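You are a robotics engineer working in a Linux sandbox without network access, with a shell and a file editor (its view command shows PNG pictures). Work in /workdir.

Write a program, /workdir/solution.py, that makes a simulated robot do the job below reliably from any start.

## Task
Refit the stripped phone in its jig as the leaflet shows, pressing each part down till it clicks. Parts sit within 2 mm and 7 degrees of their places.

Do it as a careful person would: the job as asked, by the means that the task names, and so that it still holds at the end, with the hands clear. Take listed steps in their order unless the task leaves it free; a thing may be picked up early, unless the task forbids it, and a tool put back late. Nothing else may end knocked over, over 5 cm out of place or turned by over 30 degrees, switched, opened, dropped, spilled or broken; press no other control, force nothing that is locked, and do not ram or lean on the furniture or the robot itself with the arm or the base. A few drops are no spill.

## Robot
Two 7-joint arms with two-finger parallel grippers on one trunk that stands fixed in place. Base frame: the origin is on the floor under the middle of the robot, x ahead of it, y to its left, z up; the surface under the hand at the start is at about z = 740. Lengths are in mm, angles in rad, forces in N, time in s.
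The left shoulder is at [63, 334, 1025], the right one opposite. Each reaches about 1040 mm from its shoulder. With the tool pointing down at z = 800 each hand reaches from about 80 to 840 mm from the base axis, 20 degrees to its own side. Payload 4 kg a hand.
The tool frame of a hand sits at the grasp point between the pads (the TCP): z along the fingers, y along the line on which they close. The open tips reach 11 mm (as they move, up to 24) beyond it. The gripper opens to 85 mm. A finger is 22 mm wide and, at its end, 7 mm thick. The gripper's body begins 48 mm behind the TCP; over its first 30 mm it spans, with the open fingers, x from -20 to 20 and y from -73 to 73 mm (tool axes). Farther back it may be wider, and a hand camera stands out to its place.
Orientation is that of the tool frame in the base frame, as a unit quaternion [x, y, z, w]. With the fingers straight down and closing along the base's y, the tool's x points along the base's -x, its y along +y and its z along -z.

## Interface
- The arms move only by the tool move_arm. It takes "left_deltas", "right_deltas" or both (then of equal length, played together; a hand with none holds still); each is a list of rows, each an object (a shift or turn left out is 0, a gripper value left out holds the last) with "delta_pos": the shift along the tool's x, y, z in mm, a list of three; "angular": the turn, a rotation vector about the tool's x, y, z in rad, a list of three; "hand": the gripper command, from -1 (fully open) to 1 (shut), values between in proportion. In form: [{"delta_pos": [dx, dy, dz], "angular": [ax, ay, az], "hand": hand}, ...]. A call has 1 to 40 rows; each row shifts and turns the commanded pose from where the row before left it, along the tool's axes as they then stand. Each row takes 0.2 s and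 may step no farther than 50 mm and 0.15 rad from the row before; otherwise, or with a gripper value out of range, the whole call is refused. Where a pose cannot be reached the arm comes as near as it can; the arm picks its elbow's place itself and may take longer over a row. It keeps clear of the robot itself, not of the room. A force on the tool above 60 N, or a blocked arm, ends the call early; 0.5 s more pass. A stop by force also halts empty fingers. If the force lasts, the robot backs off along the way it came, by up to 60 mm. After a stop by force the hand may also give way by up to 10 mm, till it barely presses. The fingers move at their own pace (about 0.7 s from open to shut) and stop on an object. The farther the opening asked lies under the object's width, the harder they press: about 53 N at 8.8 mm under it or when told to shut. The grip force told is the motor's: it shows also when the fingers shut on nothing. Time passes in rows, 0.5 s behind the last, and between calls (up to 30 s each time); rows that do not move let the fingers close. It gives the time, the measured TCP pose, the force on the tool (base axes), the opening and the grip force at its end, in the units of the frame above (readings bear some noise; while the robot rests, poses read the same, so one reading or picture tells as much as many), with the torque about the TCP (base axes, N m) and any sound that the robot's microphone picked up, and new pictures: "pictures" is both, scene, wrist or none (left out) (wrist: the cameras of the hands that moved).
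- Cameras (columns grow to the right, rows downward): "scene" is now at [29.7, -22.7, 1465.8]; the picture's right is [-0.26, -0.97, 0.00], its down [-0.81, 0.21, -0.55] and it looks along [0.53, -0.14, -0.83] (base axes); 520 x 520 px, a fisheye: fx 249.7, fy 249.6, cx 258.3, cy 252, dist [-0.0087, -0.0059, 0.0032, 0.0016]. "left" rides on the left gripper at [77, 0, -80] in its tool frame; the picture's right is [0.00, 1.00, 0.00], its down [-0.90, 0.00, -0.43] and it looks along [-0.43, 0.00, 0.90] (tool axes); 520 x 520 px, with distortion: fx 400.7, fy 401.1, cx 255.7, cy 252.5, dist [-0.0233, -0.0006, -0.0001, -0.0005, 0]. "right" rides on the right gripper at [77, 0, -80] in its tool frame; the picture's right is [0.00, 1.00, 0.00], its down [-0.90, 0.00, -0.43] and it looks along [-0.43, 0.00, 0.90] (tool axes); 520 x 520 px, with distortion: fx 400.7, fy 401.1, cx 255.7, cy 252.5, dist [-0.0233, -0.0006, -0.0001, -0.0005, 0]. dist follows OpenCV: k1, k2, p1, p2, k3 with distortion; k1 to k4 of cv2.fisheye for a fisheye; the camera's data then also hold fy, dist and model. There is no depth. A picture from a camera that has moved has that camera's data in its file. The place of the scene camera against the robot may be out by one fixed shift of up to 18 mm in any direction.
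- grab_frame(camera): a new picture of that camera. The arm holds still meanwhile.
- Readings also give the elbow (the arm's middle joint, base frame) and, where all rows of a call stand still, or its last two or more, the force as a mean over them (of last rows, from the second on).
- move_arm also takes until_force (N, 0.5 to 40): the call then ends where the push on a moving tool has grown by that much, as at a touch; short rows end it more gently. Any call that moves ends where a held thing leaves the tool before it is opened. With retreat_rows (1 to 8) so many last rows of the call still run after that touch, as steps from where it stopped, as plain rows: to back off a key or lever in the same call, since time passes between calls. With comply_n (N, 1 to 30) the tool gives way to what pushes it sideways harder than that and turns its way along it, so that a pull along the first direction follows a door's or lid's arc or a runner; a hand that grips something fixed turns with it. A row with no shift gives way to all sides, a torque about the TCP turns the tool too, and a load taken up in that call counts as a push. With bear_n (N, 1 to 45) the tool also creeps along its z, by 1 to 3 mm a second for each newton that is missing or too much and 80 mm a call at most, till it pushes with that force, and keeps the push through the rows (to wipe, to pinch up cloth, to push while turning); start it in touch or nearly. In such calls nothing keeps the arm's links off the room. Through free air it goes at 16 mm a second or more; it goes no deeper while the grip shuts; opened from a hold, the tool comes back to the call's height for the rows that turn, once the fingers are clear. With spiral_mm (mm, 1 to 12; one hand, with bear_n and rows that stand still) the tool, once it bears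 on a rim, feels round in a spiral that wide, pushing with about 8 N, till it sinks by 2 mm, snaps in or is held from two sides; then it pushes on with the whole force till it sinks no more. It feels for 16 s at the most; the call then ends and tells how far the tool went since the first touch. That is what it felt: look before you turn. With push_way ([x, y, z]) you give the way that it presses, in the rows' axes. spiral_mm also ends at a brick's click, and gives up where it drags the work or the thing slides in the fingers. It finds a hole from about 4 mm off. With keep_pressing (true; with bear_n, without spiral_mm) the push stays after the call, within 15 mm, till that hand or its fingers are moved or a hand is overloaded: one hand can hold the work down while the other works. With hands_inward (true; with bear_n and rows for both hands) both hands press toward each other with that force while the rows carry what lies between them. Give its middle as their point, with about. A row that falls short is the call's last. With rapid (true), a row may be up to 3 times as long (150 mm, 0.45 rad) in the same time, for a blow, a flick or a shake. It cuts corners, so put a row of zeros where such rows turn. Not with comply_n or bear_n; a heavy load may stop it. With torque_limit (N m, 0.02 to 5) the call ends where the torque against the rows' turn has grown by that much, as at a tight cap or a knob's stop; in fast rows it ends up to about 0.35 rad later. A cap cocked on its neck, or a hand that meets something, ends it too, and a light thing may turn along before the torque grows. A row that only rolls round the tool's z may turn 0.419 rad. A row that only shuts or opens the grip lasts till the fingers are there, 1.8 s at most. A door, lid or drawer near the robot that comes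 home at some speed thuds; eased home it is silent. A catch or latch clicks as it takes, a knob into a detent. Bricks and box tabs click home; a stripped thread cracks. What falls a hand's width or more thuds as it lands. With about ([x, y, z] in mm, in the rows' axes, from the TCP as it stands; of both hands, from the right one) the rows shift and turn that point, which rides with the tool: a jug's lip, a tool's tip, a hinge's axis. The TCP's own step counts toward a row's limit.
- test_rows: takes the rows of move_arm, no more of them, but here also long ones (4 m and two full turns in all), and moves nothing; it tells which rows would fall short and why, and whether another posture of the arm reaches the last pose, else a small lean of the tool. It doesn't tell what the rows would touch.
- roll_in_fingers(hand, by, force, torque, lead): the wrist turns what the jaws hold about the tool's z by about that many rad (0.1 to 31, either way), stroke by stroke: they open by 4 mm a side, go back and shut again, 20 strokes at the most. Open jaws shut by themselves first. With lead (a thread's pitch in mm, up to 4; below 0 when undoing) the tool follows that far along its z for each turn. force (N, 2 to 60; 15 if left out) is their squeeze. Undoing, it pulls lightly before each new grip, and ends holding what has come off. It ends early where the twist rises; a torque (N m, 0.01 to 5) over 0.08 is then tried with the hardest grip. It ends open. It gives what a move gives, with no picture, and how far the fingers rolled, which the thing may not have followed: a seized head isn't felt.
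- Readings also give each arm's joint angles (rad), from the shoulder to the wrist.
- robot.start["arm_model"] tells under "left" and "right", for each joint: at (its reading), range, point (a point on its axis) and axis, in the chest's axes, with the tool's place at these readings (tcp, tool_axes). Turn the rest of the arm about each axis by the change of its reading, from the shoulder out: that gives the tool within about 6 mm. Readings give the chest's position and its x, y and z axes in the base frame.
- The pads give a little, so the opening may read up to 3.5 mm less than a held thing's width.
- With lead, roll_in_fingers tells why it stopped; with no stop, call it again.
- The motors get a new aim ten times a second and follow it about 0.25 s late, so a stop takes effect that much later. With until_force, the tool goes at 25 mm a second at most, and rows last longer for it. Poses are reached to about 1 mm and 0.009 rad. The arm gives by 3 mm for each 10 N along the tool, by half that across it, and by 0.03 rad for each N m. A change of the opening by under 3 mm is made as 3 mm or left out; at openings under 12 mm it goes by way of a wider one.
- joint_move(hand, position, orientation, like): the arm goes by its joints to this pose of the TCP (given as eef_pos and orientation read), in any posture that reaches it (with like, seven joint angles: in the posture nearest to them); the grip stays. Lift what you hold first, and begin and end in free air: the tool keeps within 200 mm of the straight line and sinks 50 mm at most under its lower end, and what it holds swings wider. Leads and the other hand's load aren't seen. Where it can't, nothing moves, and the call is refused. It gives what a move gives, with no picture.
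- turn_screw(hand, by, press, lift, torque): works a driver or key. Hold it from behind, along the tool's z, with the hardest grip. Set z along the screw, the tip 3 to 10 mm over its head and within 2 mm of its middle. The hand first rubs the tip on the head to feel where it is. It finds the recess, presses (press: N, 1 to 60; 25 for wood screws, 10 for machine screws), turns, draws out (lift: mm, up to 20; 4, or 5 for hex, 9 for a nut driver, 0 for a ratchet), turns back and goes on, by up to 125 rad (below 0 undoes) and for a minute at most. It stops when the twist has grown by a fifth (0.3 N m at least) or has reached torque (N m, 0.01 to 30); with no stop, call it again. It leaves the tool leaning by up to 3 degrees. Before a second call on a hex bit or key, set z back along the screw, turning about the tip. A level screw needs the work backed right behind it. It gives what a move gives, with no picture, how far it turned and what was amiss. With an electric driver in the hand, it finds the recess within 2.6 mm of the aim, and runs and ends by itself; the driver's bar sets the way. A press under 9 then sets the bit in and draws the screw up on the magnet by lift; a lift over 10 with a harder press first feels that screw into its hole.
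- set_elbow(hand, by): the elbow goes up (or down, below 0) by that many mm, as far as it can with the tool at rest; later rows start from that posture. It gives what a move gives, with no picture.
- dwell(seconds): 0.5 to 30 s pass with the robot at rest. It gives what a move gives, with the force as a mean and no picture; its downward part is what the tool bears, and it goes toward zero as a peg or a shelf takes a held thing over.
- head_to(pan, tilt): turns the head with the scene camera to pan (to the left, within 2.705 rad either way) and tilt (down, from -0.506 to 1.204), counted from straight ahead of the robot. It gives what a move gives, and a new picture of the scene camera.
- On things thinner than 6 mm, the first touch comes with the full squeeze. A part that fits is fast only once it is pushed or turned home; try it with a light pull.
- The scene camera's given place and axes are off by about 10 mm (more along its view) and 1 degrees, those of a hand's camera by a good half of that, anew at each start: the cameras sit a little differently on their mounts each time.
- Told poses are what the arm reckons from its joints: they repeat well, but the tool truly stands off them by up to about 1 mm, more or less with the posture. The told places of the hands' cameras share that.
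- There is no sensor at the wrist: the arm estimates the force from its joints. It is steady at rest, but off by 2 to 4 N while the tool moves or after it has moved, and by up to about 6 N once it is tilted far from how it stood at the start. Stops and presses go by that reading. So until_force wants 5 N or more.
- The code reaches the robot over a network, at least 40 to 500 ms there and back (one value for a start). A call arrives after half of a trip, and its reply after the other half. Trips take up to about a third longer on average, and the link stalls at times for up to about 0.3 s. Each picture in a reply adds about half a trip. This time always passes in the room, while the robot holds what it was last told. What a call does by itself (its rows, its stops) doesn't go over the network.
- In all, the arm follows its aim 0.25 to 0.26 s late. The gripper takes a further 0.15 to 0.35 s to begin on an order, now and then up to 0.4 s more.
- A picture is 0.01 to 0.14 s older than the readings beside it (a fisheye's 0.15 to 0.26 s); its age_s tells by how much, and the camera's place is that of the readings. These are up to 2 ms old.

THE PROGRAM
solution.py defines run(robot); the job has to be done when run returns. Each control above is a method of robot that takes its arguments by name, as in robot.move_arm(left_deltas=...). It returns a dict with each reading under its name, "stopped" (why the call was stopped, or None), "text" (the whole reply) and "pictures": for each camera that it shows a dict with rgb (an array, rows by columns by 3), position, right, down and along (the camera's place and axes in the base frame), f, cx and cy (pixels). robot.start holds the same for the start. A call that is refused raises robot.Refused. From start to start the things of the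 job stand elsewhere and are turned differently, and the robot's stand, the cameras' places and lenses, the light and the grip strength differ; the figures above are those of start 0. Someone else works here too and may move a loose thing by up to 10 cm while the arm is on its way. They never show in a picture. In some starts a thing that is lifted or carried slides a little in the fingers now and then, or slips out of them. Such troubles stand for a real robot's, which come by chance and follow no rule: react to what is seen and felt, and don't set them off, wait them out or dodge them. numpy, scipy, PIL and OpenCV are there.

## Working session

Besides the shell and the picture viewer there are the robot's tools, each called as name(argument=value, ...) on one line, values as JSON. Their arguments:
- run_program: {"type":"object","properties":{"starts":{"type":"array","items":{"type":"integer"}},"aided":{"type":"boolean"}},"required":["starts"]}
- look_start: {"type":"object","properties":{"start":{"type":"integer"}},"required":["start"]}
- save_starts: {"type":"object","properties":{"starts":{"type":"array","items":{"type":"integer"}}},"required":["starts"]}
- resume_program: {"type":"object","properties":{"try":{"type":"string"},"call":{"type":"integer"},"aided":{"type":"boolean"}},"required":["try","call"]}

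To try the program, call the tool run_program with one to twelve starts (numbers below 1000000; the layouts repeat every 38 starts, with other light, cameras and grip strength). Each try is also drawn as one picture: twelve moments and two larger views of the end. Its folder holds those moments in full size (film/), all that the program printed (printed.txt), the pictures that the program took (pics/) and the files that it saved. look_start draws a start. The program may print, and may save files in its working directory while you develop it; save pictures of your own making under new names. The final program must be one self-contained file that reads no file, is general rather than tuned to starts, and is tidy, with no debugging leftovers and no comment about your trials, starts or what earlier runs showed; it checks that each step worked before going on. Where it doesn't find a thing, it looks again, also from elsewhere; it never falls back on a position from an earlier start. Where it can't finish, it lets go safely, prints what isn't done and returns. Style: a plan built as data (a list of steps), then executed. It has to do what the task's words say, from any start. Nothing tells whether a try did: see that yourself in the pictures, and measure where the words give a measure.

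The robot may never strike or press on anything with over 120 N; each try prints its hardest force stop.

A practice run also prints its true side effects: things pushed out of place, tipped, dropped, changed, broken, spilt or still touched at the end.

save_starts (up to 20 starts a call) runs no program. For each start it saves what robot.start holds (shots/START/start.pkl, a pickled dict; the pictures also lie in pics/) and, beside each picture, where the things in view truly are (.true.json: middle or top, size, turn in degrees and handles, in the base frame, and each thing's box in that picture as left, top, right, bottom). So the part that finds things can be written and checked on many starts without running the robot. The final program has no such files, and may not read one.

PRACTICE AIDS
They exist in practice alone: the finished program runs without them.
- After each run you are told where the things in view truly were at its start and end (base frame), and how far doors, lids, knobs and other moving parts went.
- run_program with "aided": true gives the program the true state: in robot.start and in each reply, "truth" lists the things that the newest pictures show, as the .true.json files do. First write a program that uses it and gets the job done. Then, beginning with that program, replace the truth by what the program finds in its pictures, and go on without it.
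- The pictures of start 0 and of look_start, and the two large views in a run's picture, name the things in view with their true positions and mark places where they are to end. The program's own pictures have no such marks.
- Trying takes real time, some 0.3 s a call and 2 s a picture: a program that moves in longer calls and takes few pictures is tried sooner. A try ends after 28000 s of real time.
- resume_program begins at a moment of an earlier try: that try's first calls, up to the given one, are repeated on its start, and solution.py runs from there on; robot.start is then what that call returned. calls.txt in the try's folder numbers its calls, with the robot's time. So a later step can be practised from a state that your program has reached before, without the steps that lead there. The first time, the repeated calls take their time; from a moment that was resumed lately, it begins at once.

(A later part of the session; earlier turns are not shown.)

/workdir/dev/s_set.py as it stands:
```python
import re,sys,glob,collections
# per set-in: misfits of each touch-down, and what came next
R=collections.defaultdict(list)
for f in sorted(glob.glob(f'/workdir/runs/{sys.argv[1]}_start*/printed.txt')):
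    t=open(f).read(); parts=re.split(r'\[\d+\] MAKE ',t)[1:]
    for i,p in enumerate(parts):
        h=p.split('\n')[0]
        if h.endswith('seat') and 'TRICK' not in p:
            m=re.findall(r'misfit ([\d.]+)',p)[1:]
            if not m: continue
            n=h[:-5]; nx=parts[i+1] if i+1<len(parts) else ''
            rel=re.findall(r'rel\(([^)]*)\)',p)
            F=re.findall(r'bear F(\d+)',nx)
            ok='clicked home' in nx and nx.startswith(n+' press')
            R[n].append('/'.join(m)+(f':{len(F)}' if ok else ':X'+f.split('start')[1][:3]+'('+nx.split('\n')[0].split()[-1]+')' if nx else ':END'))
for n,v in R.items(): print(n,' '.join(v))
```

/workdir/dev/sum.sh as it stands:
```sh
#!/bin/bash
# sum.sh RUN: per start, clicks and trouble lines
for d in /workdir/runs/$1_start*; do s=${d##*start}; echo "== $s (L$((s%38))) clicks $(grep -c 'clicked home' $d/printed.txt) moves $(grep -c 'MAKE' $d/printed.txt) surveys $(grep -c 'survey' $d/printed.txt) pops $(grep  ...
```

run_program(starts=[236,237,238,239,240,246,247,250,252,253,255,256], aided=true)

```text
start 236: the program ran to its end; ended at 951 s after 538 calls; force stops 0; side effects: none; picture: runs/036_start236/film.png
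truly, at the start (base frame, mm): large camera middle [587.0, 195.0, 755.0], turned -103.0 degrees; small camera middle [590.0, 453.0, 743.0], turned 88.0 degrees; earpiece middle [635.0, 287.0, 747.0], turned -68.0 degrees; camera clamp middle [552.0, 311.0, 755.0], turned -103.0 degrees; main board middle [713.0, 121.0, 742.0], turned 134.0 degrees; plug guard middle [532.0, -12.0, 743.0], turned -17.0 degrees; buzzer motor middle [711.0, -36.0, 742.0], turned 62.0 degrees; charging board middle [624.0, -155.0, 747.0], turned 74.0 degrees; speaker box middle [514.0, -287.0, 755.0], turned -86.0 degrees; flat battery pack middle [580.0, -187.0, 754.0], turned -86.0 degrees; ribbon link middle [649.0, -212.0, 754.0], turned -86.0 degrees; grey module board middle [547.0, 266.0, 746.0], turned -103.0 degrees; beige module board middle [564.0, -218.0, 746.0], turned -86.0 degrees; stripped phone middle [626.0, 45.0, 762.0], turned -90.0 degrees; refit leaflet middle [878.0, 117.0, 873.0], turned -86.0 degrees
truly, at the end (base frame, mm): large camera middle [648.0, 105.0, 764.0], turned -90.0 degrees; small camera middle [648.0, 88.0, 763.0], turned 90.0 degrees; earpiece middle [613.0, 116.0, 763.0], turned -90.0 degrees; camera clamp middle [648.0, 98.0, 765.0], turned -90.0 degrees; main board middle [611.0, 91.0, 762.0], turned -90.0 degrees; buzzer motor middle [629.0, -15.0, 763.0], turned 90.0 degrees; flat battery pack middle [626.0, 36.0, 763.0], turned -90.0 degrees; ribbon link middle [608.0, 35.0, 764.0], turned -90.0 degrees; grey module board middle [547.0, 266.0, 746.0], turned -103.0 degrees; beige module board middle [564.0, -218.0, 746.0], turned -86.0 degrees; stripped phone middle [626.0, 45.0, 762.0], turned -90.0 degrees

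start 237: the program ran to its end; ended at 1130 s after 538 calls; force stops 0; side effects: none; picture: runs/036_start237/film.png
truly, at the start (base frame, mm): large camera middle [796.0, 285.0, 755.0], turned -70.0 degrees; small camera middle [445.0, 27.0, 743.0], turned 7.0 degrees; earpiece middle [533.0, -3.0, 742.0], turned 23.0 degrees; camera clamp middle [704.0, 363.0, 755.0], turned -70.0 degrees; main board middle [522.0, 388.0, 742.0], turned 8.0 degrees; plug guard middle [555.0, 191.0, 743.0], turned 135.0 degrees; buzzer motor middle [773.0, -16.0, 742.0], turned -151.0 degrees; charging board middle [702.0, -91.0, 747.0], turned 79.0 degrees; speaker box middle [621.0, -276.0, 755.0], turned -64.0 degrees; flat battery pack middle [644.0, -158.0, 754.0], turned -64.0 degrees; ribbon link middle [717.0, -155.0, 754.0], turned -64.0 degrees; beige module board middle [641.0, -193.0, 746.0], turned -64.0 degrees; stripped phone middle [626.0, 45.0, 762.0], turned -90.0 degrees; grey module board middle [724.0, 323.0, 746.0], turned -70.0 degrees
truly, at the end (base frame, mm): large camera middle [648.0, 105.0, 764.0], turned 1.0 degrees; small camera middle [648.0, 88.0, 763.0], turned 0.0 degrees; earpiece middle [613.0, 116.0, 763.0], turned 90.0 degrees; camera clamp middle [648.0, 97.0, 765.0], turned -90.0 degrees; main board middle [611.0, 91.0, 762.0], turned -90.0 degrees; plug guard middle [607.0, 79.0, 764.0], turned 90.0 degrees; buzzer motor middle [629.0, -15.0, 763.0], turned -89.0 degrees; charging board middle [607.0, -15.0, 763.0], turned -90.0 degrees; speaker box middle [648.0, -15.0, 763.0], turned -90.0 degrees; flat battery pack middle [626.0, 36.0, 763.0], turned -90.0 degrees; ribbon link middle [607.0, 35.0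, 764.0], turned -90.0 degrees; beige module board middle [641.0, -193.0, 746.0], turned -64.0 degrees; grey module board middle [724.0, 323.0, 746.0], turned -70.0 degrees; stripped phone middle [626.0, 45.0, 762.0], turned -90.0 degrees

start 238: the program ran to its end; ended at 832 s after 496 calls; force stops 0; side effects: none; picture: runs/036_start238/film.png
truly, at the start (base frame, mm): large camera middle [594.0, 186.0, 755.0], turned -91.0 degrees; small camera middle [722.0, 147.0, 743.0], turned 116.0 degrees; earpiece middle [561.0, 347.0, 742.0], turned 82.0 degrees; camera clamp middle [537.0, 293.0, 755.0], turned -91.0 degrees; main board middle [467.0, 233.0, 747.0], turned 119.0 degrees; plug guard middle [439.0, 31.0, 743.0], turned -80.0 degrees; buzzer motor middle [406.0, -199.0, 742.0], turned -74.0 degrees; charging board middle [514.0, -39.0, 742.0], turned 78.0 degrees; speaker box middle [607.0, -301.0, 755.0], turned -87.0 degrees; flat battery pack middle [675.0, -202.0, 754.0], turned -87.0 degrees; ribbon link middle [744.0, -228.0, 754.0], turned -87.0 degrees; beige module board middle [659.0, -233.0, 746.0], turned -87.0 degrees; grey module board middle [541.0, 248.0, 746.0], turned -91.0 degrees; stripped phone middle [626.0, -5.0, 762.0], turned -90.0 degrees
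truly, at the end (base frame, mm): large camera middle [648.0, 55.0, 764.0], turned -91.0 degrees; small camera middle [648.0, 38.0, 763.0], turned 90.0 degrees; earpiece middle [613.0, 66.0, 763.0], turned 89.0 degrees; camera clamp middle [648.0, 48.0, 765.0], turned -90.0 degrees; main board middle [611.0, 41.0, 762.0], turned -90.0 degrees; buzzer motor middle [629.0, -65.0, 763.0], turned -90.0 degrees; charging board middle [607.0, -65.0, 762.0], turned -90.0 degrees; flat battery pack middle [626.0, -14.0, 763.0], turned -90.0 degrees; ribbon link middle [607.0, -15.0, 764.0], turned -90.0 degrees; grey module board middle [541.0, 248.0, 746.0], turned -91.0 degrees; beige module board middle [659.0, -233.0, 746.0], turned -87.0 degrees; stripped phone middle [626.0, -5.0, 762.0], turned -90.0 degrees

start 239: the program ran to its end; ended at 1119 s after 616 calls; force stops 0; side effects: none; picture: runs/036_start239/film.png
truly, at the start (base frame, mm): large camera middle [570.0, 142.0, 755.0], turned -113.0 degrees; small camera middle [505.0, 30.0, 743.0], turned -5.0 degrees; earpiece middle [494.0, 218.0, 747.0], turned 38.0 degrees; camera clamp middle [556.0, 262.0, 755.0], turned -113.0 degrees; main board middle [474.0, -20.0, 742.0], turned -129.0 degrees; plug guard middle [490.0, 160.0, 748.0], turned -131.0 degrees; buzzer motor middle [709.0, 15.0, 742.0], turned 51.0 degrees; charging board middle [707.0, -156.0, 742.0], turned -31.0 degrees; speaker box middle [612.0, -394.0, 755.0], turned -89.0 degrees; flat battery pack middle [683.0, -297.0, 754.0], turned -89.0 degrees; ribbon link middle [751.0, -326.0, 754.0], turned -89.0 degrees; grey module board middle [543.0, 219.0, 746.0], turned -113.0 degrees; stripped phone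 middle [626.0, -55.0, 762.0], turned -90.0 degrees; beige module board middle [666.0, -327.0, 746.0], turned -89.0 degrees
truly, at the end (base frame, mm): large camera middle [648.0, 5.0, 764.0], turned -90.0 degrees; small camera middle [648.0, -12.0, 763.0], turned -1.0 degrees; earpiece middle [613.0, 16.0, 763.0], turned 90.0 degrees; camera clamp middle [648.0, -3.0, 765.0], turned -90.0 degrees; main board middle [611.0, -9.0, 762.0], turned -90.0 degrees; plug guard middle [607.0, -21.0, 764.0], turned -90.0 degrees; buzzer motor middle [629.0, -115.0, 763.0], turned 90.0 degrees; charging board middle [607.0, -115.0, 763.0], turned -88.0 degrees; speaker box middle [648.0, -115.0, 763.0], turned -90.0 degrees; flat battery pack middle [626.0, -64.0, 763.0], turned -90.0 degrees; ribbon link middle [607.0, -65.0, 764.0], turned -90.0 degrees; grey module board middle [543.0, 218.0, 746.0], turned -113.0 degrees; beige module board middle [666.0, -327.0, 746.0], turned -89.0 degrees; stripped phone middle [626.0, -55.0, 762.0], turned -90.0 degrees

start 240: the program ran to its end; ended at 870 s after 516 calls; force stops 0; side effects: none; picture: runs/036_start240/film.png
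truly, at the start (base frame, mm): large camera middle [571.0, 194.0, 755.0], turned -117.0 degrees; small camera middle [723.0, 156.0, 743.0], turned 59.0 degrees; earpiece middle [544.0, 204.0, 747.0], turned -176.0 degrees; camera clamp middle [565.0, 315.0, 755.0], turned -117.0 degrees; main board middle [719.0, 73.0, 742.0], turned 85.0 degrees; plug guard middle [534.0, 9.0, 743.0], turned -104.0 degrees; buzzer motor middle [697.0, -177.0, 742.0], turned -91.0 degrees; charging board middle [533.0, -288.0, 747.0], turned -103.0 degrees; speaker box middle [498.0, -336.0, 755.0], turned -77.0 degrees; flat battery pack middle [548.0, -227.0, 754.0], turned -77.0 degrees; ribbon link middle [620.0, -242.0, 754.0], turned -77.0 degrees; beige module board middle [538.0, -261.0, 746.0], turned -77.0 degrees; grey module board middle [549.0, 273.0, 746.0], turned -117.0 degrees; stripped phone middle [626.0, -5.0, 762.0], turned -90.0 degrees
truly, at the end (base frame, mm): large camera middle [648.0, 56.0, 764.0], turned -90.0 degrees; small camera middle [648.0, 39.0, 763.0], turned 91.0 degrees; earpiece middle [613.0, 66.0, 763.0], turned -90.0 degrees; camera clamp middle [648.0, 48.0, 765.0], turned -90.0 degrees; main board middle [611.0, 41.0, 762.0], turned -90.0 degrees; plug guard middle [607.0, 29.0, 764.0], turned -90.0 degrees; buzzer motor middle [629.0, -65.0, 763.0], turned -89.0 degrees; flat battery pack middle [626.0, -14.0, 763.0], turned -90.0 degrees; ribbon link middle [607.0, -15.0, 764.0], turned -90.0 degrees; beige module board middle [538.0, -261.0, 746.0], turned -77.0 degrees; grey module board middle [549.0, 273.0, 746.0], turned -117.0 degrees; stripped phone middle [626.0, -5.0, 762.0], turned -90.0 degrees

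start 246: the program ran to its end; ended at 874 s after 506 calls; force stops 0; side effects: none; picture: runs/036_start246/film.png
truly, at the start (base frame, mm): large camera middle [648.0, 91.0, 755.0], turned -118.0 degrees; small camera middle [535.0, -131.0, 743.0], turned -96.0 degrees; earpiece middle [684.0, 357.0, 742.0], turned -98.0 degrees; camera clamp middle [644.0, 212.0, 755.0], turned -118.0 degrees; main board middle [481.0, -73.0, 742.0], turned 166.0 degrees; buzzer motor middle [581.0, -294.0, 747.0], turned 85.0 degrees; charging board middle [704.0, -88.0, 742.0], turned 45.0 degrees; speaker box middle [450.0, -345.0, 755.0], turned -94.0 degrees; flat battery pack middle [529.0, -255.0, 754.0], turned -94.0 degrees; ribbon link middle [594.0, -290.0, 754.0], turned -94.0 degrees; grey module board middle [627.0, 170.0, 746.0], turned -118.0 degrees; stripped phone middle [626.0, -55.0, 762.0], turned -90.0 degrees; beige module board middle [509.0, -284.0, 746.0], turned -94.0 degrees
truly, at the end (base frame, mm): large camera middle [648.0, 5.0, 764.0], turned -89.0 degrees; small camera middle [648.0, -12.0, 763.0], turned -90.0 degrees; earpiece middle [613.0, 16.0, 763.0], turned -88.0 degrees; camera clamp middle [648.0, -3.0, 765.0], turned -90.0 degrees; main board middle [611.0, -9.0, 762.0], turned -89.0 degrees; plug guard middle [607.0, -21.0, 764.0], turned -90.0 degrees; buzzer motor middle [629.0, -115.0, 763.0], turned 89.0 degrees; charging board middle [607.0, -115.0, 762.0], turned -90.0 degrees; speaker box middle [648.0, -115.0, 763.0], turned -90.0 degrees; flat battery pack middle [626.0, -64.0, 763.0], turned -90.0 degrees; ribbon link middle [607.0, -65.0, 764.0], turned -90.0 degrees; beige module board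 middle [509.0, -284.0, 746.0], turned -94.0 degrees; grey module board middle [627.0, 170.0, 746.0], turned -118.0 degrees; stripped phone middle [626.0, -55.0, 762.0], turned -90.0 degrees

start 247: the program ran to its end; ended at 1164 s after 627 calls; force stops 0; side effects: none; picture: runs/036_start247/film.png
truly, at the start (base frame, mm): large camera middle [510.0, 149.0, 755.0], turned -120.0 degrees; small camera middle [388.0, 235.0, 743.0], turned -116.0 degrees; earpiece middle [709.0, 20.0, 742.0], turned -118.0 degrees; camera clamp middle [509.0, 270.0, 755.0], turned -120.0 degrees; main board middle [568.0, 175.0, 746.0], turned 158.0 degrees; plug guard middle [738.0, 52.0, 743.0], turned -118.0 degrees; buzzer motor middle [649.0, -318.0, 747.0], turned 38.0 degrees; charging board middle [540.0, -145.0, 752.0], turned -118.0 degrees; speaker box middle [550.0, -286.0, 755.0], turned -93.0 degrees; flat battery pack middle [627.0, -194.0, 754.0], turned -93.0 degrees; ribbon link middle [693.0, -228.0, 754.0], turned -93.0 degrees; beige module board middle [608.0, -224.0, 746.0], turned -93.0 degrees; stripped phone middle [626.0, -5.0, 762.0], turned -90.0 degrees; grey module board middle [491.0, 228.0, 746.0], turned -120.0 degrees
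truly, at the end (base frame, mm): large camera middle [648.0, 55.0, 764.0], turned -90.0 degrees; small camera middle [648.0, 38.0, 763.0], turned -180.0 degrees; earpiece middle [613.0, 66.0, 763.0], turned -90.0 degrees; camera clamp middle [648.0, 47.0, 765.0], turned -90.0 degrees; main board middle [611.0, 40.0, 762.0], turned -90.0 degrees; plug guard middle [607.0, 29.0, 764.0], turned -91.0 degrees; buzzer motor middle [629.0, -65.0, 763.0], turned 90.0 degrees; charging board middle [607.0, -65.0, 762.0], turned -90.0 degrees; speaker box middle [648.0, -65.0, 763.0], turned -90.0 degrees; flat battery pack middle [626.0, -14.0, 763.0], turned -90.0 degrees; ribbon link middle [608.0, -15.0, 764.0], turned -90.0 degrees; grey module board middle [491.0, 228.0, 746.0], turned -120.0 degrees; beige module board middle [608.0, -233.0, 746.0], turned -90.0 degrees; stripped phone middle [626.0, -5.0, 762.0], turned -90.0 degrees

start 250: the program ran to its end; ended at 950 s after 562 calls; force stops 0; side effects: none; picture: runs/036_start250/film.png
truly, at the start (base frame, mm): large camera middle [732.0, 230.0, 755.0], turned -85.0 degrees; small camera middle [748.0, 92.0, 743.0], turned 97.0 degrees; earpiece middle [564.0, 482.0, 742.0], turned -25.0 degrees; camera clamp middle [664.0, 330.0, 755.0], turned -85.0 degrees; main board middle [538.0, 350.0, 742.0], turned -18.0 degrees; plug guard middle [418.0, 120.0, 743.0], turned -145.0 degrees; buzzer motor middle [516.0, 70.0, 742.0], turned -17.0 degrees; charging board middle [725.0, 21.0, 742.0], turned 77.0 degrees; speaker box middle [571.0, -282.0, 755.0], turned -90.0 degrees; flat battery pack middle [644.0, -186.0, 754.0], turned -90.0 degrees; ribbon link middle [711.0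, -216.0, 754.0], turned -90.0 degrees; grey module board middle [672.0, 286.0, 746.0], turned -85.0 degrees; beige module board middle [626.0, -216.0, 746.0], turned -90.0 degrees; stripped phone middle [626.0, 45.0, 762.0], turned -90.0 degrees
truly, at the end (base frame, mm): large camera middle [648.0, 105.0, 764.0], turned -90.0 degrees; small camera middle [648.0, 88.0, 763.0], turned 90.0 degrees; earpiece middle [613.0, 116.0, 763.0], turned -90.0 degrees; camera clamp middle [648.0, 97.0, 765.0], turned -90.0 degrees; main board middle [611.0, 91.0, 762.0], turned -90.0 degrees; plug guard middle [607.0, 79.0, 764.0], turned -90.0 degrees; buzzer motor middle [629.0, -15.0, 763.0], turned -89.0 degrees; charging board middle [607.0, -15.0, 762.0], turned -89.0 degrees; speaker box middle [648.0, -15.0, 763.0], turned -90.0 degrees; flat battery pack middle [626.0, 36.0, 763.0], turned -89.0 degrees; ribbon link middle [607.0, 35.0, 764.0], turned -90.0 degrees; beige module board middle [626.0, -216.0, 746.0], turned -90.0 degrees; grey module board middle [672.0, 286.0, 746.0], turned -85.0 degrees; stripped phone middle [626.0, 45.0, 762.0], turned -90.0 degrees

start 252: the program ran to its end; ended at 1114 s after 597 calls; force stops 0; side effects: none; picture: runs/036_start252/film.png
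truly, at the start (base frame, mm): large camera middle [678.0, 171.0, 755.0], turned -85.0 degrees; small camera middle [476.0, 244.0, 743.0], turned 30.0 degrees; earpiece middle [614.0, 397.0, 742.0], turned -169.0 degrees; camera clamp middle [610.0, 271.0, 755.0], turned -85.0 degrees; main board middle [735.0, 364.0, 742.0], turned -16.0 degrees; plug guard middle [562.0, 160.0, 748.0], turned -112.0 degrees; buzzer motor middle [738.0, -143.0, 742.0], turned -103.0 degrees; charging board middle [731.0, -236.0, 742.0], turned 79.0 degrees; speaker box middle [452.0, -332.0, 755.0], turned -106.0 degrees; flat battery pack middle [549.0, -261.0, 754.0], turned -106.0 degrees; ribbon link middle [605.0, -308.0, 754.0], turned -106.0 degrees; grey module board middle [618.0, 227.0, 746.0], turned -85.0 degrees; beige module board middle [523.0, -285.0, 746.0], turned -106.0 degrees; stripped phone middle [626.0, -5.0, 762.0], turned -90.0 degrees
truly, at the end (base frame, mm): large camera middle [648.0, 55.0, 764.0], turned -89.0 degrees; small camera middle [648.0, 38.0, 763.0], turned 0.0 degrees; earpiece middle [613.0, 66.0, 763.0], turned -90.0 degrees; camera clamp middle [648.0, 47.0, 765.0], turned -90.0 degrees; main board middle [611.0, 40.0, 762.0], turned -90.0 degrees; plug guard middle [607.0, 29.0, 764.0], turned -92.0 degrees; buzzer motor middle [629.0, -65.0, 763.0], turned -90.0 degrees; charging board middle [607.0, -65.0, 762.0], turned -91.0 degrees; speaker box middle [648.0, -65.0, 763.0], turned -90.0 degrees; flat battery pack middle [626.0, -14.0, 763.0], turned -90.0 degrees; ribbon link middle [607.0, -15.0, 764.0], turned -90.0 degrees; beige module board middle [523.0, -285.0, 746.0], turned -106.0 degrees; grey module board middle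 [618.0, 227.0, 746.0], turned -85.0 degrees; stripped phone middle [626.0, -5.0, 762.0], turned -90.0 degrees

start 253: the program ran to its end; ended at 917 s after 534 calls; force stops 0; side effects: none; picture: runs/036_start253/film.png
truly, at the start (base frame, mm): large camera middle [767.0, 244.0, 755.0], turned -94.0 degrees; small camera middle [711.0, 45.0, 743.0], turned -15.0 degrees; earpiece middle [517.0, 198.0, 742.0], turned -23.0 degrees; camera clamp middle [715.0, 353.0, 755.0], turned -94.0 degrees; main board middle [630.0, 292.0, 747.0], turned 144.0 degrees; plug guard middle [499.0, 120.0, 743.0], turned -161.0 degrees; buzzer motor middle [571.0, -316.0, 747.0], turned -149.0 degrees; charging board middle [514.0, -12.0, 742.0], turned 29.0 degrees; speaker box middle [526.0, -286.0, 755.0], turned -97.0 degrees; flat battery pack middle [609.0, -200.0, 754.0], turned -97.0 degrees; ribbon link middle [672.0, -238.0, 754.0], turned -97.0 degrees; beige module board middle [588.0, -228.0, 746.0], turned -97.0 degrees; stripped phone middle [626.0, 45.0, 762.0], turned -90.0 degrees
truly, at the end (base frame, mm): large camera middle [648.0, 106.0, 764.0], turned -90.0 degrees; small camera middle [648.0, 89.0, 763.0], turned 0.0 degrees; earpiece middle [613.0, 116.0, 763.0], turned -88.0 degrees; camera clamp middle [648.0, 98.0, 765.0], turned -90.0 degrees; main board middle [611.0, 91.0, 762.0], turned -89.0 degrees; buzzer motor middle [629.0, -15.0, 763.0], turned -90.0 degrees; flat battery pack middle [626.0, 36.0, 763.0], turned -90.0 degrees; ribbon link middle [607.0, 35.0, 764.0], turned -90.0 degrees; beige module board middle [588.0, -228.0, 746.0], turned -97.0 degrees; grey module board middle [716.0, 308.0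, 746.0], turned -94.0 degrees; stripped phone middle [626.0, 45.0, 762.0], turned -90.0 degrees

start 255: the program ran to its end; ended at 960 s after 551 calls; force stops 0; side effects: none; picture: runs/036_start255/film.png
truly, at the start (base frame, mm): large camera middle [592.0, 169.0, 755.0], turned -119.0 degrees; small camera middle [540.0, 46.0, 743.0], turned 36.0 degrees; earpiece middle [792.0, 290.0, 742.0], turned -152.0 degrees; camera clamp middle [591.0, 289.0, 755.0], turned -119.0 degrees; main board middle [493.0, 266.0, 747.0], turned -173.0 degrees; plug guard middle [768.0, 247.0, 743.0], turned 33.0 degrees; buzzer motor middle [534.0, 159.0, 742.0], turned -27.0 degrees; charging board middle [419.0, -99.0, 742.0], turned -84.0 degrees; speaker box middle [443.0, -314.0, 755.0], turned -88.0 degrees; flat battery pack middle [512.0, -217.0, 754.0], turned -88.0 degrees; ribbon link middle [580.0, -244.0, 754.0], turned -88.0 degrees; grey module board middle [573.0, 248.0, 746.0], turned -119.0 degrees; beige module board middle [496.0, -247.0, 746.0], turned -88.0 degrees; stripped phone middle [626.0, -5.0, 762.0], turned -90.0 degrees
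truly, at the end (base frame, mm): large camera middle [648.0, 55.0, 764.0], turned -90.0 degrees; small camera middle [648.0, 38.0, 763.0], turned 0.0 degrees; earpiece middle [613.0, 66.0, 763.0], turned -90.0 degrees; camera clamp middle [648.0, 47.0, 765.0], turned -90.0 degrees; main board middle [611.0, 40.0, 762.0], turned -90.0 degrees; plug guard middle [607.0, 29.0, 764.0], turned 90.0 degrees; buzzer motor middle [629.0, -65.0, 763.0], turned -90.0 degrees; charging board middle [607.0, -65.0, 763.0], turned -90.0 degrees; speaker box middle [648.0, -65.0, 763.0], turned -90.0 degrees; flat battery pack middle [626.0, -14.0, 763.0], turned -90.0 degrees; ribbon link middle [607.0, -15.0, 764.0], turned -90.0 degrees; beige module board middle [496.0, -247.0, 746.0], turned -88.0 degrees; grey module board middle [573.0, 248.0, 746.0], turned -119.0 degrees; stripped phone middle [626.0, -5.0, 762.0], turned -90.0 degrees

start 256: the program ran to its end; ended at 1037 s after 577 calls; force stops 0; side effects: none; picture: runs/036_start256/film.png
truly, at the start (base frame, mm): large camera middle [553.0, 165.0, 755.0], turned -102.0 degrees; small camera middle [697.0, 355.0, 743.0], turned 87.0 degrees; earpiece middle [528.0, -50.0, 742.0], turned 126.0 degrees; camera clamp middle [517.0, 281.0, 755.0], turned -102.0 degrees; main board middle [438.0, 270.0, 747.0], turned -164.0 degrees; plug guard middle [496.0, 18.0, 743.0], turned -79.0 degrees; buzzer motor middle [711.0, 27.0, 742.0], turned 113.0 degrees; charging board middle [714.0, -180.0, 748.0], turned 10.0 degrees; speaker box middle [573.0, -338.0, 755.0], turned -83.0 degrees; flat battery pack middle [633.0, -234.0, 754.0], turned -83.0 degrees; ribbon link middle [704.0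, -255.0, 754.0], turned -83.0 degrees; beige module board middle [619.0, -266.0, 746.0], turned -83.0 degrees; grey module board middle [512.0, 236.0, 746.0], turned -102.0 degrees; stripped phone middle [626.0, -5.0, 762.0], turned -90.0 degrees
truly, at the end (base frame, mm): large camera middle [648.0, 55.0, 764.0], turned -88.0 degrees; small camera middle [648.0, 38.0, 763.0], turned 89.0 degrees; earpiece middle [613.0, 66.0, 763.0], turned 91.0 degrees; camera clamp middle [648.0, 48.0, 765.0], turned -90.0 degrees; main board middle [611.0, 41.0, 762.0], turned -90.0 degrees; buzzer motor middle [629.0, -64.0, 763.0], turned 90.0 degrees; flat battery pack middle [626.0, -13.0, 763.0], turned -90.0 degrees; ribbon link middle [607.0, -14.0, 764.0], turned -90.0 degrees; grey module board middle [512.0, 236.0, 746.0], turned -102.0 degrees; beige module board middle [619.0, -266.0, 746.0], turned -83.0 degrees; stripped phone middle [626.0, -4.0, 762.0], turned -90.0 degrees
```

```bash
cd /workdir; dev/sum.sh 036; cat dev/pl.sh; python3 dev/s_set.py 036 2>&1 | tail -30 | cut -c1-200
```

```text
== 236 (L8) clicks 11 moves 23 surveys 1 pops 0 calls 538 
1 small camera: the left arm: stopped in row 5 (left hand): the held thing left the tool; the commanded pose is now the 
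== 237 (L9) clicks 11 moves 22 surveys 1 pops 0 calls 538 
== 238 (L10) clicks 11 moves 22 surveys 1 pops 0 calls 496 
== 239 (L11) clicks 11 moves 25 surveys 1 pops 0 calls 616 
1 battery: the right arm: stopped in row 4 (right hand): the held thing left the tool; the commanded pose is now the mea
== 240 (L12) clicks 11 moves 22 surveys 1 pops 0 calls 516 
== 246 (L18) clicks 11 moves 22 surveys 1 pops 0 calls 506 
== 247 (L19) clicks 11 moves 25 surveys 2 pops 0 calls 627  2 push 
== 250 (L22) clicks 11 moves 24 surveys 1 pops 0 calls 562  1 drag 
1 main board: the left arm: stopped in row 4 (left hand): the held thing left the tool; the commanded pose is now the me
== 252 (L24) clicks 11 moves 24 surveys 1 pops 0 calls 597 
1 plug guard: the left arm: stopped in row 5 (left hand): the held thing left the tool; the commanded pose is now the me
== 253 (L25) clicks 11 moves 22 surveys 1 pops 0 calls 534 
== 255 (L27) clicks 11 moves 23 surveys 2 pops 0 calls 551 
1 small camera: the part is not in the fingers
== 256 (L28) clicks 11 moves 25 surveys 1 pops 0 calls 577  1 aside 2 push 
#!/bin/bash
# pl.sh dir [pattern to drop]
grep -v "^END\|${2:-XXXX}" /workdir/runs/$1*/printed.txt | sed 's/^[^:]*printed.txt://; s/  */ /g' | cut -c1-165 | uniq
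small camera 1.07:1 0.46:1 0.43:1 0.72:1 0.59:1 0.29:1 0.52:1 0.44:1 0.49:1 0.98:1 0.29:1 0.67:2
large camera 0.49:1 0.82:1 0.66:1 0.20:1 0.32:1 0.54:1 0.14:2 0.42:1 0.64:1 0.59:1 0.52:1 0.35:2
buzzer 0.51:1 0.42:2 0.60:1 0.66:1 0.36:1 0.27:1 0.23:1 0.23:1 0.53:1 0.80:1 0.68:1 0.46:4
earpiece 0.49:1 0.64:1 0.55:1 0.30:1 0.11:1 0.95:1 1.00:1 0.29:1 0.43:1 1.20:4 0.58:1 0.93:1
main board 0.54:2 0.56:1 0.49:2 0.44:2 0.71:2 0.45:1 0.77:1 0.44:2 0.42:1 0.39:1 0.14:3 0.68:1
camera clamp 0.47/0.43:1 0.60/0.11:1 0.48:1 0.25:1 0.15:1 0.40:1 1.06/0.56:1 0.92/0.34:1 0.16:1 0.65:1 0.31:1 0.38:1
speaker 0.55:2 0.41:1 0.93:1 0.72:1 0.72:1 0.52:1 1.46/1.02:X247(seat) 0.23:2 0.10:1 1.09:1 0.25:2 0.74:1 0.13:1
charging board 0.88:2 0.47:2 1.14:2 0.18:2 0.16:2 0.22:1 0.64:1 0.53:2 1.23:2 1.11:3 0.49:2 0.95:1
battery 0.71:5 0.68:3 0.95:3 0.91:5 1.11:4 0.86:3 0.59:5 0.40:3 0.84:2 0.64:2 0.06:3 0.57:2
ribbon 0.54/0.51:2 0.57/0.36:1 0.53:1 0.56:X239(seat) 0.57/0.58:X239(seat) 0.83/0.64/0.78/0.85:1 0.61/0.21:1 1.04/0.21:1 0.53:1 0.61/0.55:2 0.43:X252(seat) 0.59/0.66/0.68:1 0.63/0.16:1 0.40:1 0.43:1
plug guard 0.28:1 0.50:1 0.59:1 0.38:1 0.22:1 0.35:1 0.57:1 0.52:1 0.34:1 0.41:1 0.81:1 0.26:1
```

```bash
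cd /workdir; dev/pl.sh 036_start239 | awk '/MAKE battery seat/{f=1} f' | head -110
```

```text
[397] MAKE battery seat
[402] grip 49.6 -> 53.9 24.6N z 774.3
[403] move_arm [] stopped in row 4 (right hand): the held thing left the tool; the commanded pose is now the measured one
battery: the right arm: stopped in row 4 (right hand): the held thing left the tool; the commanded pose is now the measured one
[405] after true(684,-297,752 y-88 t0) (683.5,-297.9,755.5 y-88.5 t0)
[405] choose battery seat right cost 2.23 open 72 w 63.3 put -0.1 lean 0.10 at [ 681.8 -297.9 775.3] yaw -3.12
[411] measure battery 0.72 (684.4,-296.7,751.1 y-88.3 t0) true(684,-297,752 y-88 t0) 
[411] board moved [3.2 0.4]
[411] choose battery seat right cost 1.82 open 72 w 63.3 put -0.1 lean 0.10 at [ 683.5 -296.7 772.9] yaw -3.11
[411] MAKE battery seat
[416] grip 59.3 -> 64.1 25.2N z 773.5
[419] held 0.71 shift [ 0.35 0.44 -0.03] turn [0.3 1.9 0.9] phone (627.3,-54.5,760.9 y-90.1 t0) true(626,-65,774 y-90 t0) misfit 2.51
[421] feel F6 True miss [ 0.55 -0.11 9.38] z 783.8
[422] held 0.70 shift [ 0.11 0.07 -0.01] turn [0.3 0.5 0.2] phone (627.4,-53.9,760.6 y-90.0 t0) true(627,-63,761 y-90 t2) misfit 0.91
[425] after true(627,-63,761 y-89 t0) (628.0,-63.6,763.1 y-90.5 t1)
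[425] choose battery press right cost 0.40 open 63 lean 0.00 at [627.4 -62.9 790.9] yaw -1.57
[433] measure battery 0.78 (627.0,-62.7,761.4 y-89.4 t0) true(627,-63,761 y-89 t0) rel(0.20,0.26,0.54 y0.6 t0.0)
[433] choose battery press right cost 0.00 open 63 lean 0.00 at [626.7 -62.5 791.2] yaw -1.57
[433] MAKE battery press
[441] feel F8 True miss [ 0.26 -0.01 9.07] z 790.3
[442] bear F18 [626.9 -62.5 790.1] F [-3.3 -0.6 18.2]
[443] bear F24 [626.9 -62.4 790.1] F [-4. -1.6 23.5]
[444] bear F30 [626.7 -62.5 790. ] F [-3.7 -1.2 29.8]
[445] bear F35 [626.4 -62.3 789.7] F [-2.2 -0.7 33.7]
[446] move_arm ['heard: snap'] None
[446] bear F40 [626. -62.7 789.1] F [-2.7 -1.7 39.4]
[448] after true(626,-63,760 y-90 t0) 
battery: clicked home
[448] choose ribbon seat right cost 2.51 open 21 w 11.8 put 0 lean 0.00 at [ 750.5 -278.8 778.5] yaw -1.55
[456] measure ribbon 0.72 (751.0,-325.5,752.1 y91.1 t0) true(751,-326,752 y-89 t0) 
[456] choose ribbon seat right cost 1.48 open 21 w 11.8 put 0.1 lean 0.10 at [ 750. -276.6 778.8] yaw -1.55
[456] MAKE ribbon seat
[461] grip 7.8 -> 11.9 27.2N z 778.6
[464] held 0.60 shift [-0.11 0.05 -0.01] turn [-0. 0.5 0.5] phone (626.3,-53.4,761.2 y-90.2 t0) true(608,-65,774 y-90 t0) misfit 1.46
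[466] feel F6 True miss [0.34 0.03 8.29] z 789.1
[467] held 0.59 shift [-0.18 0.08 -0.02] turn [ 0. -0.3 0.1] phone (626.3,-53.3,761.1 y-90.0 t0) true(607,-64,762 y-90 t1) misfit 0.56
[470] after true(607,-65,763 y-91 t0) (607.7,-63.5,764.2 y-90.3 t0)
[470] choose ribbon press right cost 0.11 open 21 lean 0.00 at [607.3 -63.3 792.5] yaw -1.57
[478] measure ribbon 0.77 (606.9,-63.5,763.3 y-90.9 t0) true(607,-65,763 y-91 t0) rel(-0.13,-0.63,0.98 y-0.9 t0.0)
[478] choose ribbon seat right cost 1.31 open 21 w 11.8 put 0.1 lean 0.10 at [607.6 -18.3 789.2] yaw -1.59
[482] measure ribbon 0.76 (606.7,-63.5,764.0 y-90.9 t0) true(607,-65,763 y-91 t0) rel(-0.17,-0.81,1.29 y-1.0 t0.0)
[482] choose ribbon seat right cost 1.04 open 21 w 11.8 put 0.1 lean 0.10 at [607.4 -18.4 789.7] yaw -1.59
[482] MAKE ribbon seat
[488] feel F6 True miss [ 0.07 -0.15 8.31] z 788.0
[492] grip 7.8 -> 11.9 26.6N z 789.2
[495] held 0.65 shift [-0.24 0.1 -0.02] turn [-0. 0.2 -0.2] phone (626.3,-53.7,761.3 y-90.1 t0) true(607,-65,773 y-90 t1) misfit 0.45
[497] feel F6 True miss [-0.17 0.2 7.47] z 788.7
[498] held 0.61 shift [-0.17 -0.09 -0.02] turn [-0. -0.2 0.1] phone (626.2,-53.2,761.1 y-90.1 t0) true(607,-64,762 y-90 t1) misfit 0.57
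[500] feel F6 True miss [ 0.53 -0.14 7.53] z 788.8
[501] held 0.60 shift [-0.28 -0.15 -0.03] turn [ 0. -0.4 -0.2] phone (626.1,-53.1,761.2 y-90.2 t0) true(607,-64,762 y-90 t0) misfit 0.58
[504] after true(607,-64,763 y-90 t0) (607.3,-63.6,763.4 y-90.3 t0)
[504] choose ribbon press right cost 0.12 open 21 lean 0.00 at [607.1 -63. 792.6] yaw -1.57
[512] measure ribbon 0.78 (607.2,-63.1,763.7 y-90.6 t0) true(607,-64,763 y-90 t0) rel(-0.58,-0.43,1.16 y-0.6 t0.0)
[512] choose ribbon seat right cost 1.15 open 21 w 11.8 put 0.1 lean 0.10 at [607.6 -18. 789.4] yaw -1.58
[518] measure ribbon 0.78 (607.2,-63.2,763.9 y-90.5 t0) true(607,-64,763 y-90 t0) rel(-0.47,-0.55,1.19 y-0.7 t0.0)
[518] choose ribbon seat right cost 1.04 open 21 w 11.8 put 0.1 lean 0.10 at [607.6 -18. 789.6] yaw -1.58
[518] MAKE ribbon seat
[524] feel F6 True miss [0.05 0.14 8.51] z 788.1
[528] grip 7.8 -> 11.9 26.0N z 789.1
[531] held 0.65 shift [-0.4 0.22 -0.04] turn [ 0.1 0.2 -0.7] phone (626.2,-53.5,761.3 y-90.1 t0) true(608,-65,775 y-89 t0) misfit 1.98
[535] feel F6 True miss [ 0.06 -0.07 7.35] z 788.8
[536] held 0.64 shift [-0.22 0. -0.02] turn [-0. -0.4 0.3] phone (626.1,-53.2,761.2 y-90.3 t0) true(607,-64,762 y-91 t1) misfit 0.83
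[538] feel F6 True miss [-0.19 -0.52 7.25] z 789.0
[539] held 0.61 shift [-0.33 -0.08 -0.04] turn [-0. -0.7 0.1] phone (626.2,-53.4,761.2 y-90.2 t0) true(607,-64,763 y-90 t1) misfit 0.64
[543] feel F6 True miss [ 0.36 -0.56 6.5 ] z 788.8
[544] held 0.41 shift [ 0.08 -0.14 0.01] turn [-0.1 -0. 0.5] phone (626.1,-53.2,761.2 y-90.2 t0) true(607,-64,762 y-90 t1) misfit 0.78
[548] feel F6 True miss [ 0.37 -0.79 6.53] z 788.8
[549] held 0.40 shift [-0.02 -0.06 -0. ] turn [-0. -0. 0.1] phone (626.4,-53.1,761.3 y-90.1 t0) true(607,-64,762 y-90 t1) misfit 0.85
[552] after true(606,-64,763 y-90 t0) (607.5,-64.0,762.4 y-90.1 t0)
[552] choose ribbon press right cost 0.14 open 21 lean 0.00 at [607.4 -63.1 792.7] yaw -1.57
[560] measure ribbon 0.79 (606.7,-63.4,763.6 y-90.5 t0) true(606,-64,763 y-90 t0) rel(-0.30,-0.37,1.13 y-0.6 t0.0)
[560] choose ribbon press right cost 0.01 open 21 lean 0.00 at [607.1 -63.7 792.3] yaw -1.57
[560] MAKE ribbon press
[568] move_arm ['heard: snap'] 
[568] feel F8 True miss [ 0.14 -0.06 7.77] z 790.1
[569] bear F18 [607.2 -63.8 789.6] F [-6.1 -0.9 18.9]
[571] after true(607,-64,762 y-90 t0) 
ribbon: clicked home
[571] choose plug guard seat left cost 3.25 open 28 w 18.5 put 0.1 lean 0.10 at [487.1 155.2 772.3] yaw 0.85
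[579] measure plug guard 0.91 (492.0,159.8,745.9 y49.0 t0) true(491,160,745 y-131 t0) 
[579] choose plug guard seat left cost 2.46 open 28 w 18.5 put 0.1 lean 0.10 at [487.3 154.4 772.3] yaw 0.85
[579] MAKE plug guard seat
[584] feel F6 True miss [0.24 0.25 7.66] z 770.0
[588] grip 14.5 -> 18.3 26.3N z 771.6
[591] held 0.79 shift [-0.14 -0.06 -0.01] turn [ 0.1 -0.1 -0.4] phone (627.0,-54.7,761.3 y-90.1 t0) true(606,-19,774 y-90 t1) misfit 1.80
[595] feel F6 True miss [ 0.42 -0.23 7.91] z 790.1
[596] held 0.92 shift [ 0.07 -0.01 0.01] turn [ 0.1 -0.1 -0.4] phone (627.2,-55.2,761.3 y-90.1 t0) true(608,-21,763 y-90 t0) misfit 0.38
[599] after true(608,-21,763 y-90 t0) (608.4,-20.7,764.2 y-89.4 t0)
[599] choose plug guard press left cost 0.12 open 28 lean 0.00 at [608.3 -21. 793.7] yaw 1.57
[605] measure plug guard 0.90 (608.9,-21.5,764.3 y89.6 t0) true(608,-21,763 y-90 t0) rel(0.23,0.27,0.90 y-0.1 t0.0)
[605] choose plug guard press left cost 0.00 open 28 lean 0.00 at [608.6 -21.3 794. ] yaw 1.57
[605] MAKE plug guard press
[611] feel F8 True miss [ 0.48 -0.02 9.05] z 793.0
[612] move_arm ['heard: snap'] None
[612] bear F18 [608.6 -21.4 791.5] F [-2. 1.9 15.2]
[614] after true(607,-21,762 y-90 t0) 
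plug guard: clicked home
```

```bash
cd /workdir; dev/pl.sh 036_start247 'bear F' | awk '/camera clamp: clicked/{f=1} /charging board: clicked/{f=0} f' | head -80; for r in 034 035; do python3 dev/s_set.py $r 2>&1 | grep '^battery\|^buzzer\|^earp' | cut -c1-200; done
```

```text
camera clamp: clicked home
[346] choose speaker seat right cost 0.82 open 33 w 23.8 put 0 lean 0.00 at [ 549.6 -286.2 777.2] yaw 3.09
[354] measure speaker 0.78 (549.9,-286.6,750.6 y87.3 t0) true(550,-286,752 y-93 t0) 
[354] choose speaker seat right cost 0.25 open 33 w 23.8 put 0 lean 0.00 at [ 550.5 -286.6 777.1] yaw 3.09
[354] MAKE speaker seat
[361] grip 19.8 -> 24.0 23.9N z 777.2
[364] held 0.56 shift [-0.2 0.12 0. ] turn [-0. 0. 0.4] phone (627.3,-2.8,760.3 y-90.1 t0) true(646,-63,774 y-90 t0) misfit 2.28
[366] feel F6 True miss [ 0.07 -1.54 7.8 ] z 786.3
[367] held 0.47 shift [0.12 0. 0. ] turn [ 0. 0.3 -0.4] phone (627.6,-3.0,760.4 y-90.1 t0) true(648,-64,761 y-90 t0) misfit 1.46
[373] feel F6 True miss [-0.5 0.73 8.34] z 786.9
[374] held 0.49 shift [-0.01 -0.01 0. ] turn [0.1 0.1 0.1] phone (627.4,-3.3,760.4 y-90.1 t0) true(648,-62,762 y-90 t1) misfit 1.02
[377] after true(648,-62,761 y-90 t1) (648.5,-62.4,761.8 y-90.5 t0)
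[377] choose speaker press right cost 0.01 open 33 lean 0.00 at [648.7 -63.4 791.5] yaw 3.14
[385] measure speaker 0.62 (648.7,-62.6,761.6 y89.5 t0) true(648,-62,761 y-90 t1) rel(-2.72,0.03,1.30 y-0.4 t0.0)
[385] choose speaker seat right cost 0.01 open 33 w 23.8 put 0 lean 0.00 at [648.7 -62.6 787.3] yaw 3.13
[385] MAKE speaker seat
[389] feel F6 True miss [-0.06 0.1 8.03] z 785.3
[393] grip 19.8 -> 24.0 24.1N z 786.8
[396] held 0.50 shift [0.15 0.14 0. ] turn [0. 0.1 0.2] phone (627.2,-6.3,760.3 y-90.2 t0) true(648,-65,775 y-90 t1) misfit 0.87
[398] feel F6 True miss [0.11 0.45 7.6 ] z 786.6
[399] held 0.42 shift [0.03 0.01 0. ] turn [-0. 0.2 -0.1] phone (627.5,-5.8,760.1 y-90.2 t0) true(648,-65,761 y-90 t1) misfit 0.23
[402] after true(648,-65,761 y-90 t0) (648.6,-66.0,761.0 y-90.2 t0)
[402] choose speaker press right cost 0.01 open 33 lean 0.00 at [648.8 -65.9 791.2] yaw 3.14
[410] measure speaker 0.58 (648.7,-66.0,761.3 y-89.9 t0) true(648,-65,761 y-90 t0) rel(0.30,-0.07,0.88 y0.1 t0.0)
[410] choose speaker press right cost 0.01 open 33 lean 0.00 at [648.8 -65.7 791.4] yaw 3.14
[410] MAKE speaker press
[416] feel F8 True miss [0.22 0.21 9.48] z 790.9
[418] move_arm ['heard: snap'] None
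[420] after true(648,-65,760 y-90 t0) 
speaker: clicked home
[420] choose charging board seat right cost 2.01 open 34 w 25.4 put 0 lean 0.00 at [ 538.5 -152.4 777.5] yaw -2.11
[426] measure charging board 0.55 (541.5,-145.8,747.7 y-118.3 t15) true(540,-145,745 y-118 t17) 
[426] choose charging board push right cost 5.20 open 35 by [ -9. -33.] lean 0.00 at [ 547.1 -114.9 773.6] yaw -1.83
[432] measure charging board 0.53 (541.9,-144.9,749.9 y-117.7 t17) true(540,-145,745 y-118 t17) 
[432] choose charging board push right cost 5.03 open 35 by [ -9. -33.] lean 0.00 at [ 547.3 -114.2 773.6] yaw -1.83
[432] MAKE charging board push
[437] feel F6 True miss [-0.06 0.27 4.23] z 763.8
[438] feel F15 False miss [0.04 1.31 0.9 ] z 768.7
[440] after true(532,-170,745 y-101 t16) (534.3,-172.2,750.4 y-117.7 t17)
[440] choose charging board push right cost 5.09 open 35 by [33. -9.] lean 0.00 at [ 500.8 -170.8 770.6] yaw -1.83
[446] measure charging board 0.64 (533.7,-170.8,747.5 y-102.1 t14) true(532,-170,745 y-101 t16) 
[446] board moved [ -0.7 -10. ]
[446] choose charging board aside right cost 6.86 open 34 w 25.4 put 0 lean 0.00 at [ 530.8 -180.3 770.3] yaw -1.79
[450] measure charging board 0.57 (533.5,-170.6,747.3 y-101.2 t13) true(532,-170,745 y-101 t16) 
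[450] choose charging board push right cost 6.33 open 35 by [ -9. -33.] lean 0.10 at [ 536.2 -142.9 774.3] yaw -1.83
[450] MAKE charging board push
[455] feel F6 True miss [ 0.29 -0.24 9.14] z 769.4
[456] feel F15 False miss [-0.41 0.21 0.18] z 773.3
[458] after true(530,-183,745 y-99 t0) (525.4,-199.0,748.4 y-101.2 t13)
[458] choose charging board push right cost 4.90 open 35 by [ 0. 19.] lean 0.00 at [ 523. -228. 770.6] yaw -1.57
[466] measure charging board 0.64 (530.2,-183.2,744.2 y-98.0 t0) true(530,-183,745 y-99 t0) 
[466] choose charging board seat right cost 1.66 open 34 w 25.4 put 0 lean 0.00 at [ 529.1 -190.2 770.2] yaw -1.71
[470] measure charging board 0.67 (530.5,-183.4,743.7 y-98.4 t0) true(530,-183,745 y-99 t0) 
[470] choose charging board seat right cost 1.50 open 34 w 25.4 put 0 lean 0.00 at [ 529.4 -190.1 770.1] yaw -1.72
[470] MAKE charging board seat
[473] feel F6 True miss [0.17 0.28 7.96] z 768.1
[477] grip 21.4 -> 24.8 17.6N z 770.0
[480] held 0.56 shift [0.42 0.19 0. ] turn [ 0. 0.1 -0.1] phone (626.7,-5.2,759.7 y-90.0 t0) true(607,-66,774 y-90 t0) misfit 0.33
[484] feel F6 True miss [ 0.71 0.47 11.46] z 789.2
[485] held 0.60 shift [-0.35 -0.04 0. ] turn [-0.1 -0.1 -0.4] phone (626.9,-5.5,759.7 y-89.9 t0) true(608,-65,764 y-90 t0) misfit 0.64
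[488] after true(608,-65,761 y-91 t0) (608.5,-65.0,761.8 y-89.7 t0)
[488] choose charging board press right cost 0.01 open 34 lean 0.00 at [607.9 -69.6 789.3] yaw -1.57
[494] measure charging board 0.56 (608.3,-64.8,762.0 y-90.7 t0) true(608,-65,761 y-91 t0) rel(-0.38,0.51,2.22 y-0.6 t0.0)
[494] choose charging board press right cost 0.00 open 34 lean 0.00 at [607.8 -69.2 789.5] yaw -1.57
[494] MAKE charging board press
[500] feel F8 True miss [ 0.55 0.52 10.04] z 789.5
[501] move_arm ['heard: snap'] None
[503] after true(607,-65,760 y-90 t0) 
buzzer 0.26:1 0.87:1 0.23:1 0.81:1 0.85:1 0.56:1 0.10:1 0.47:1 0.43:2 0.46:2 0.69:1 0.20:1
earpiece 0.68:1 0.20:1 0.77:1 0.98:1 0.28:1 0.70:1 0.40:1 0.32:1 0.34:1 0.54:1 0.68:1 1.27/1.31/1.04:1
battery 0.41:5 0.57:4 1.01:3 0.71:3 0.39:4 0.70:3 0.41:5 0.84:3 1.13/1.19:X211(seat) 1.40/0.47/0.66/1.08:X211(press) 0.85/0.51/0.09/0.67:X211(press) 0.78/0.34/1.04/0.43:X211(press) 0.79/1.23/0.53/0.95
```

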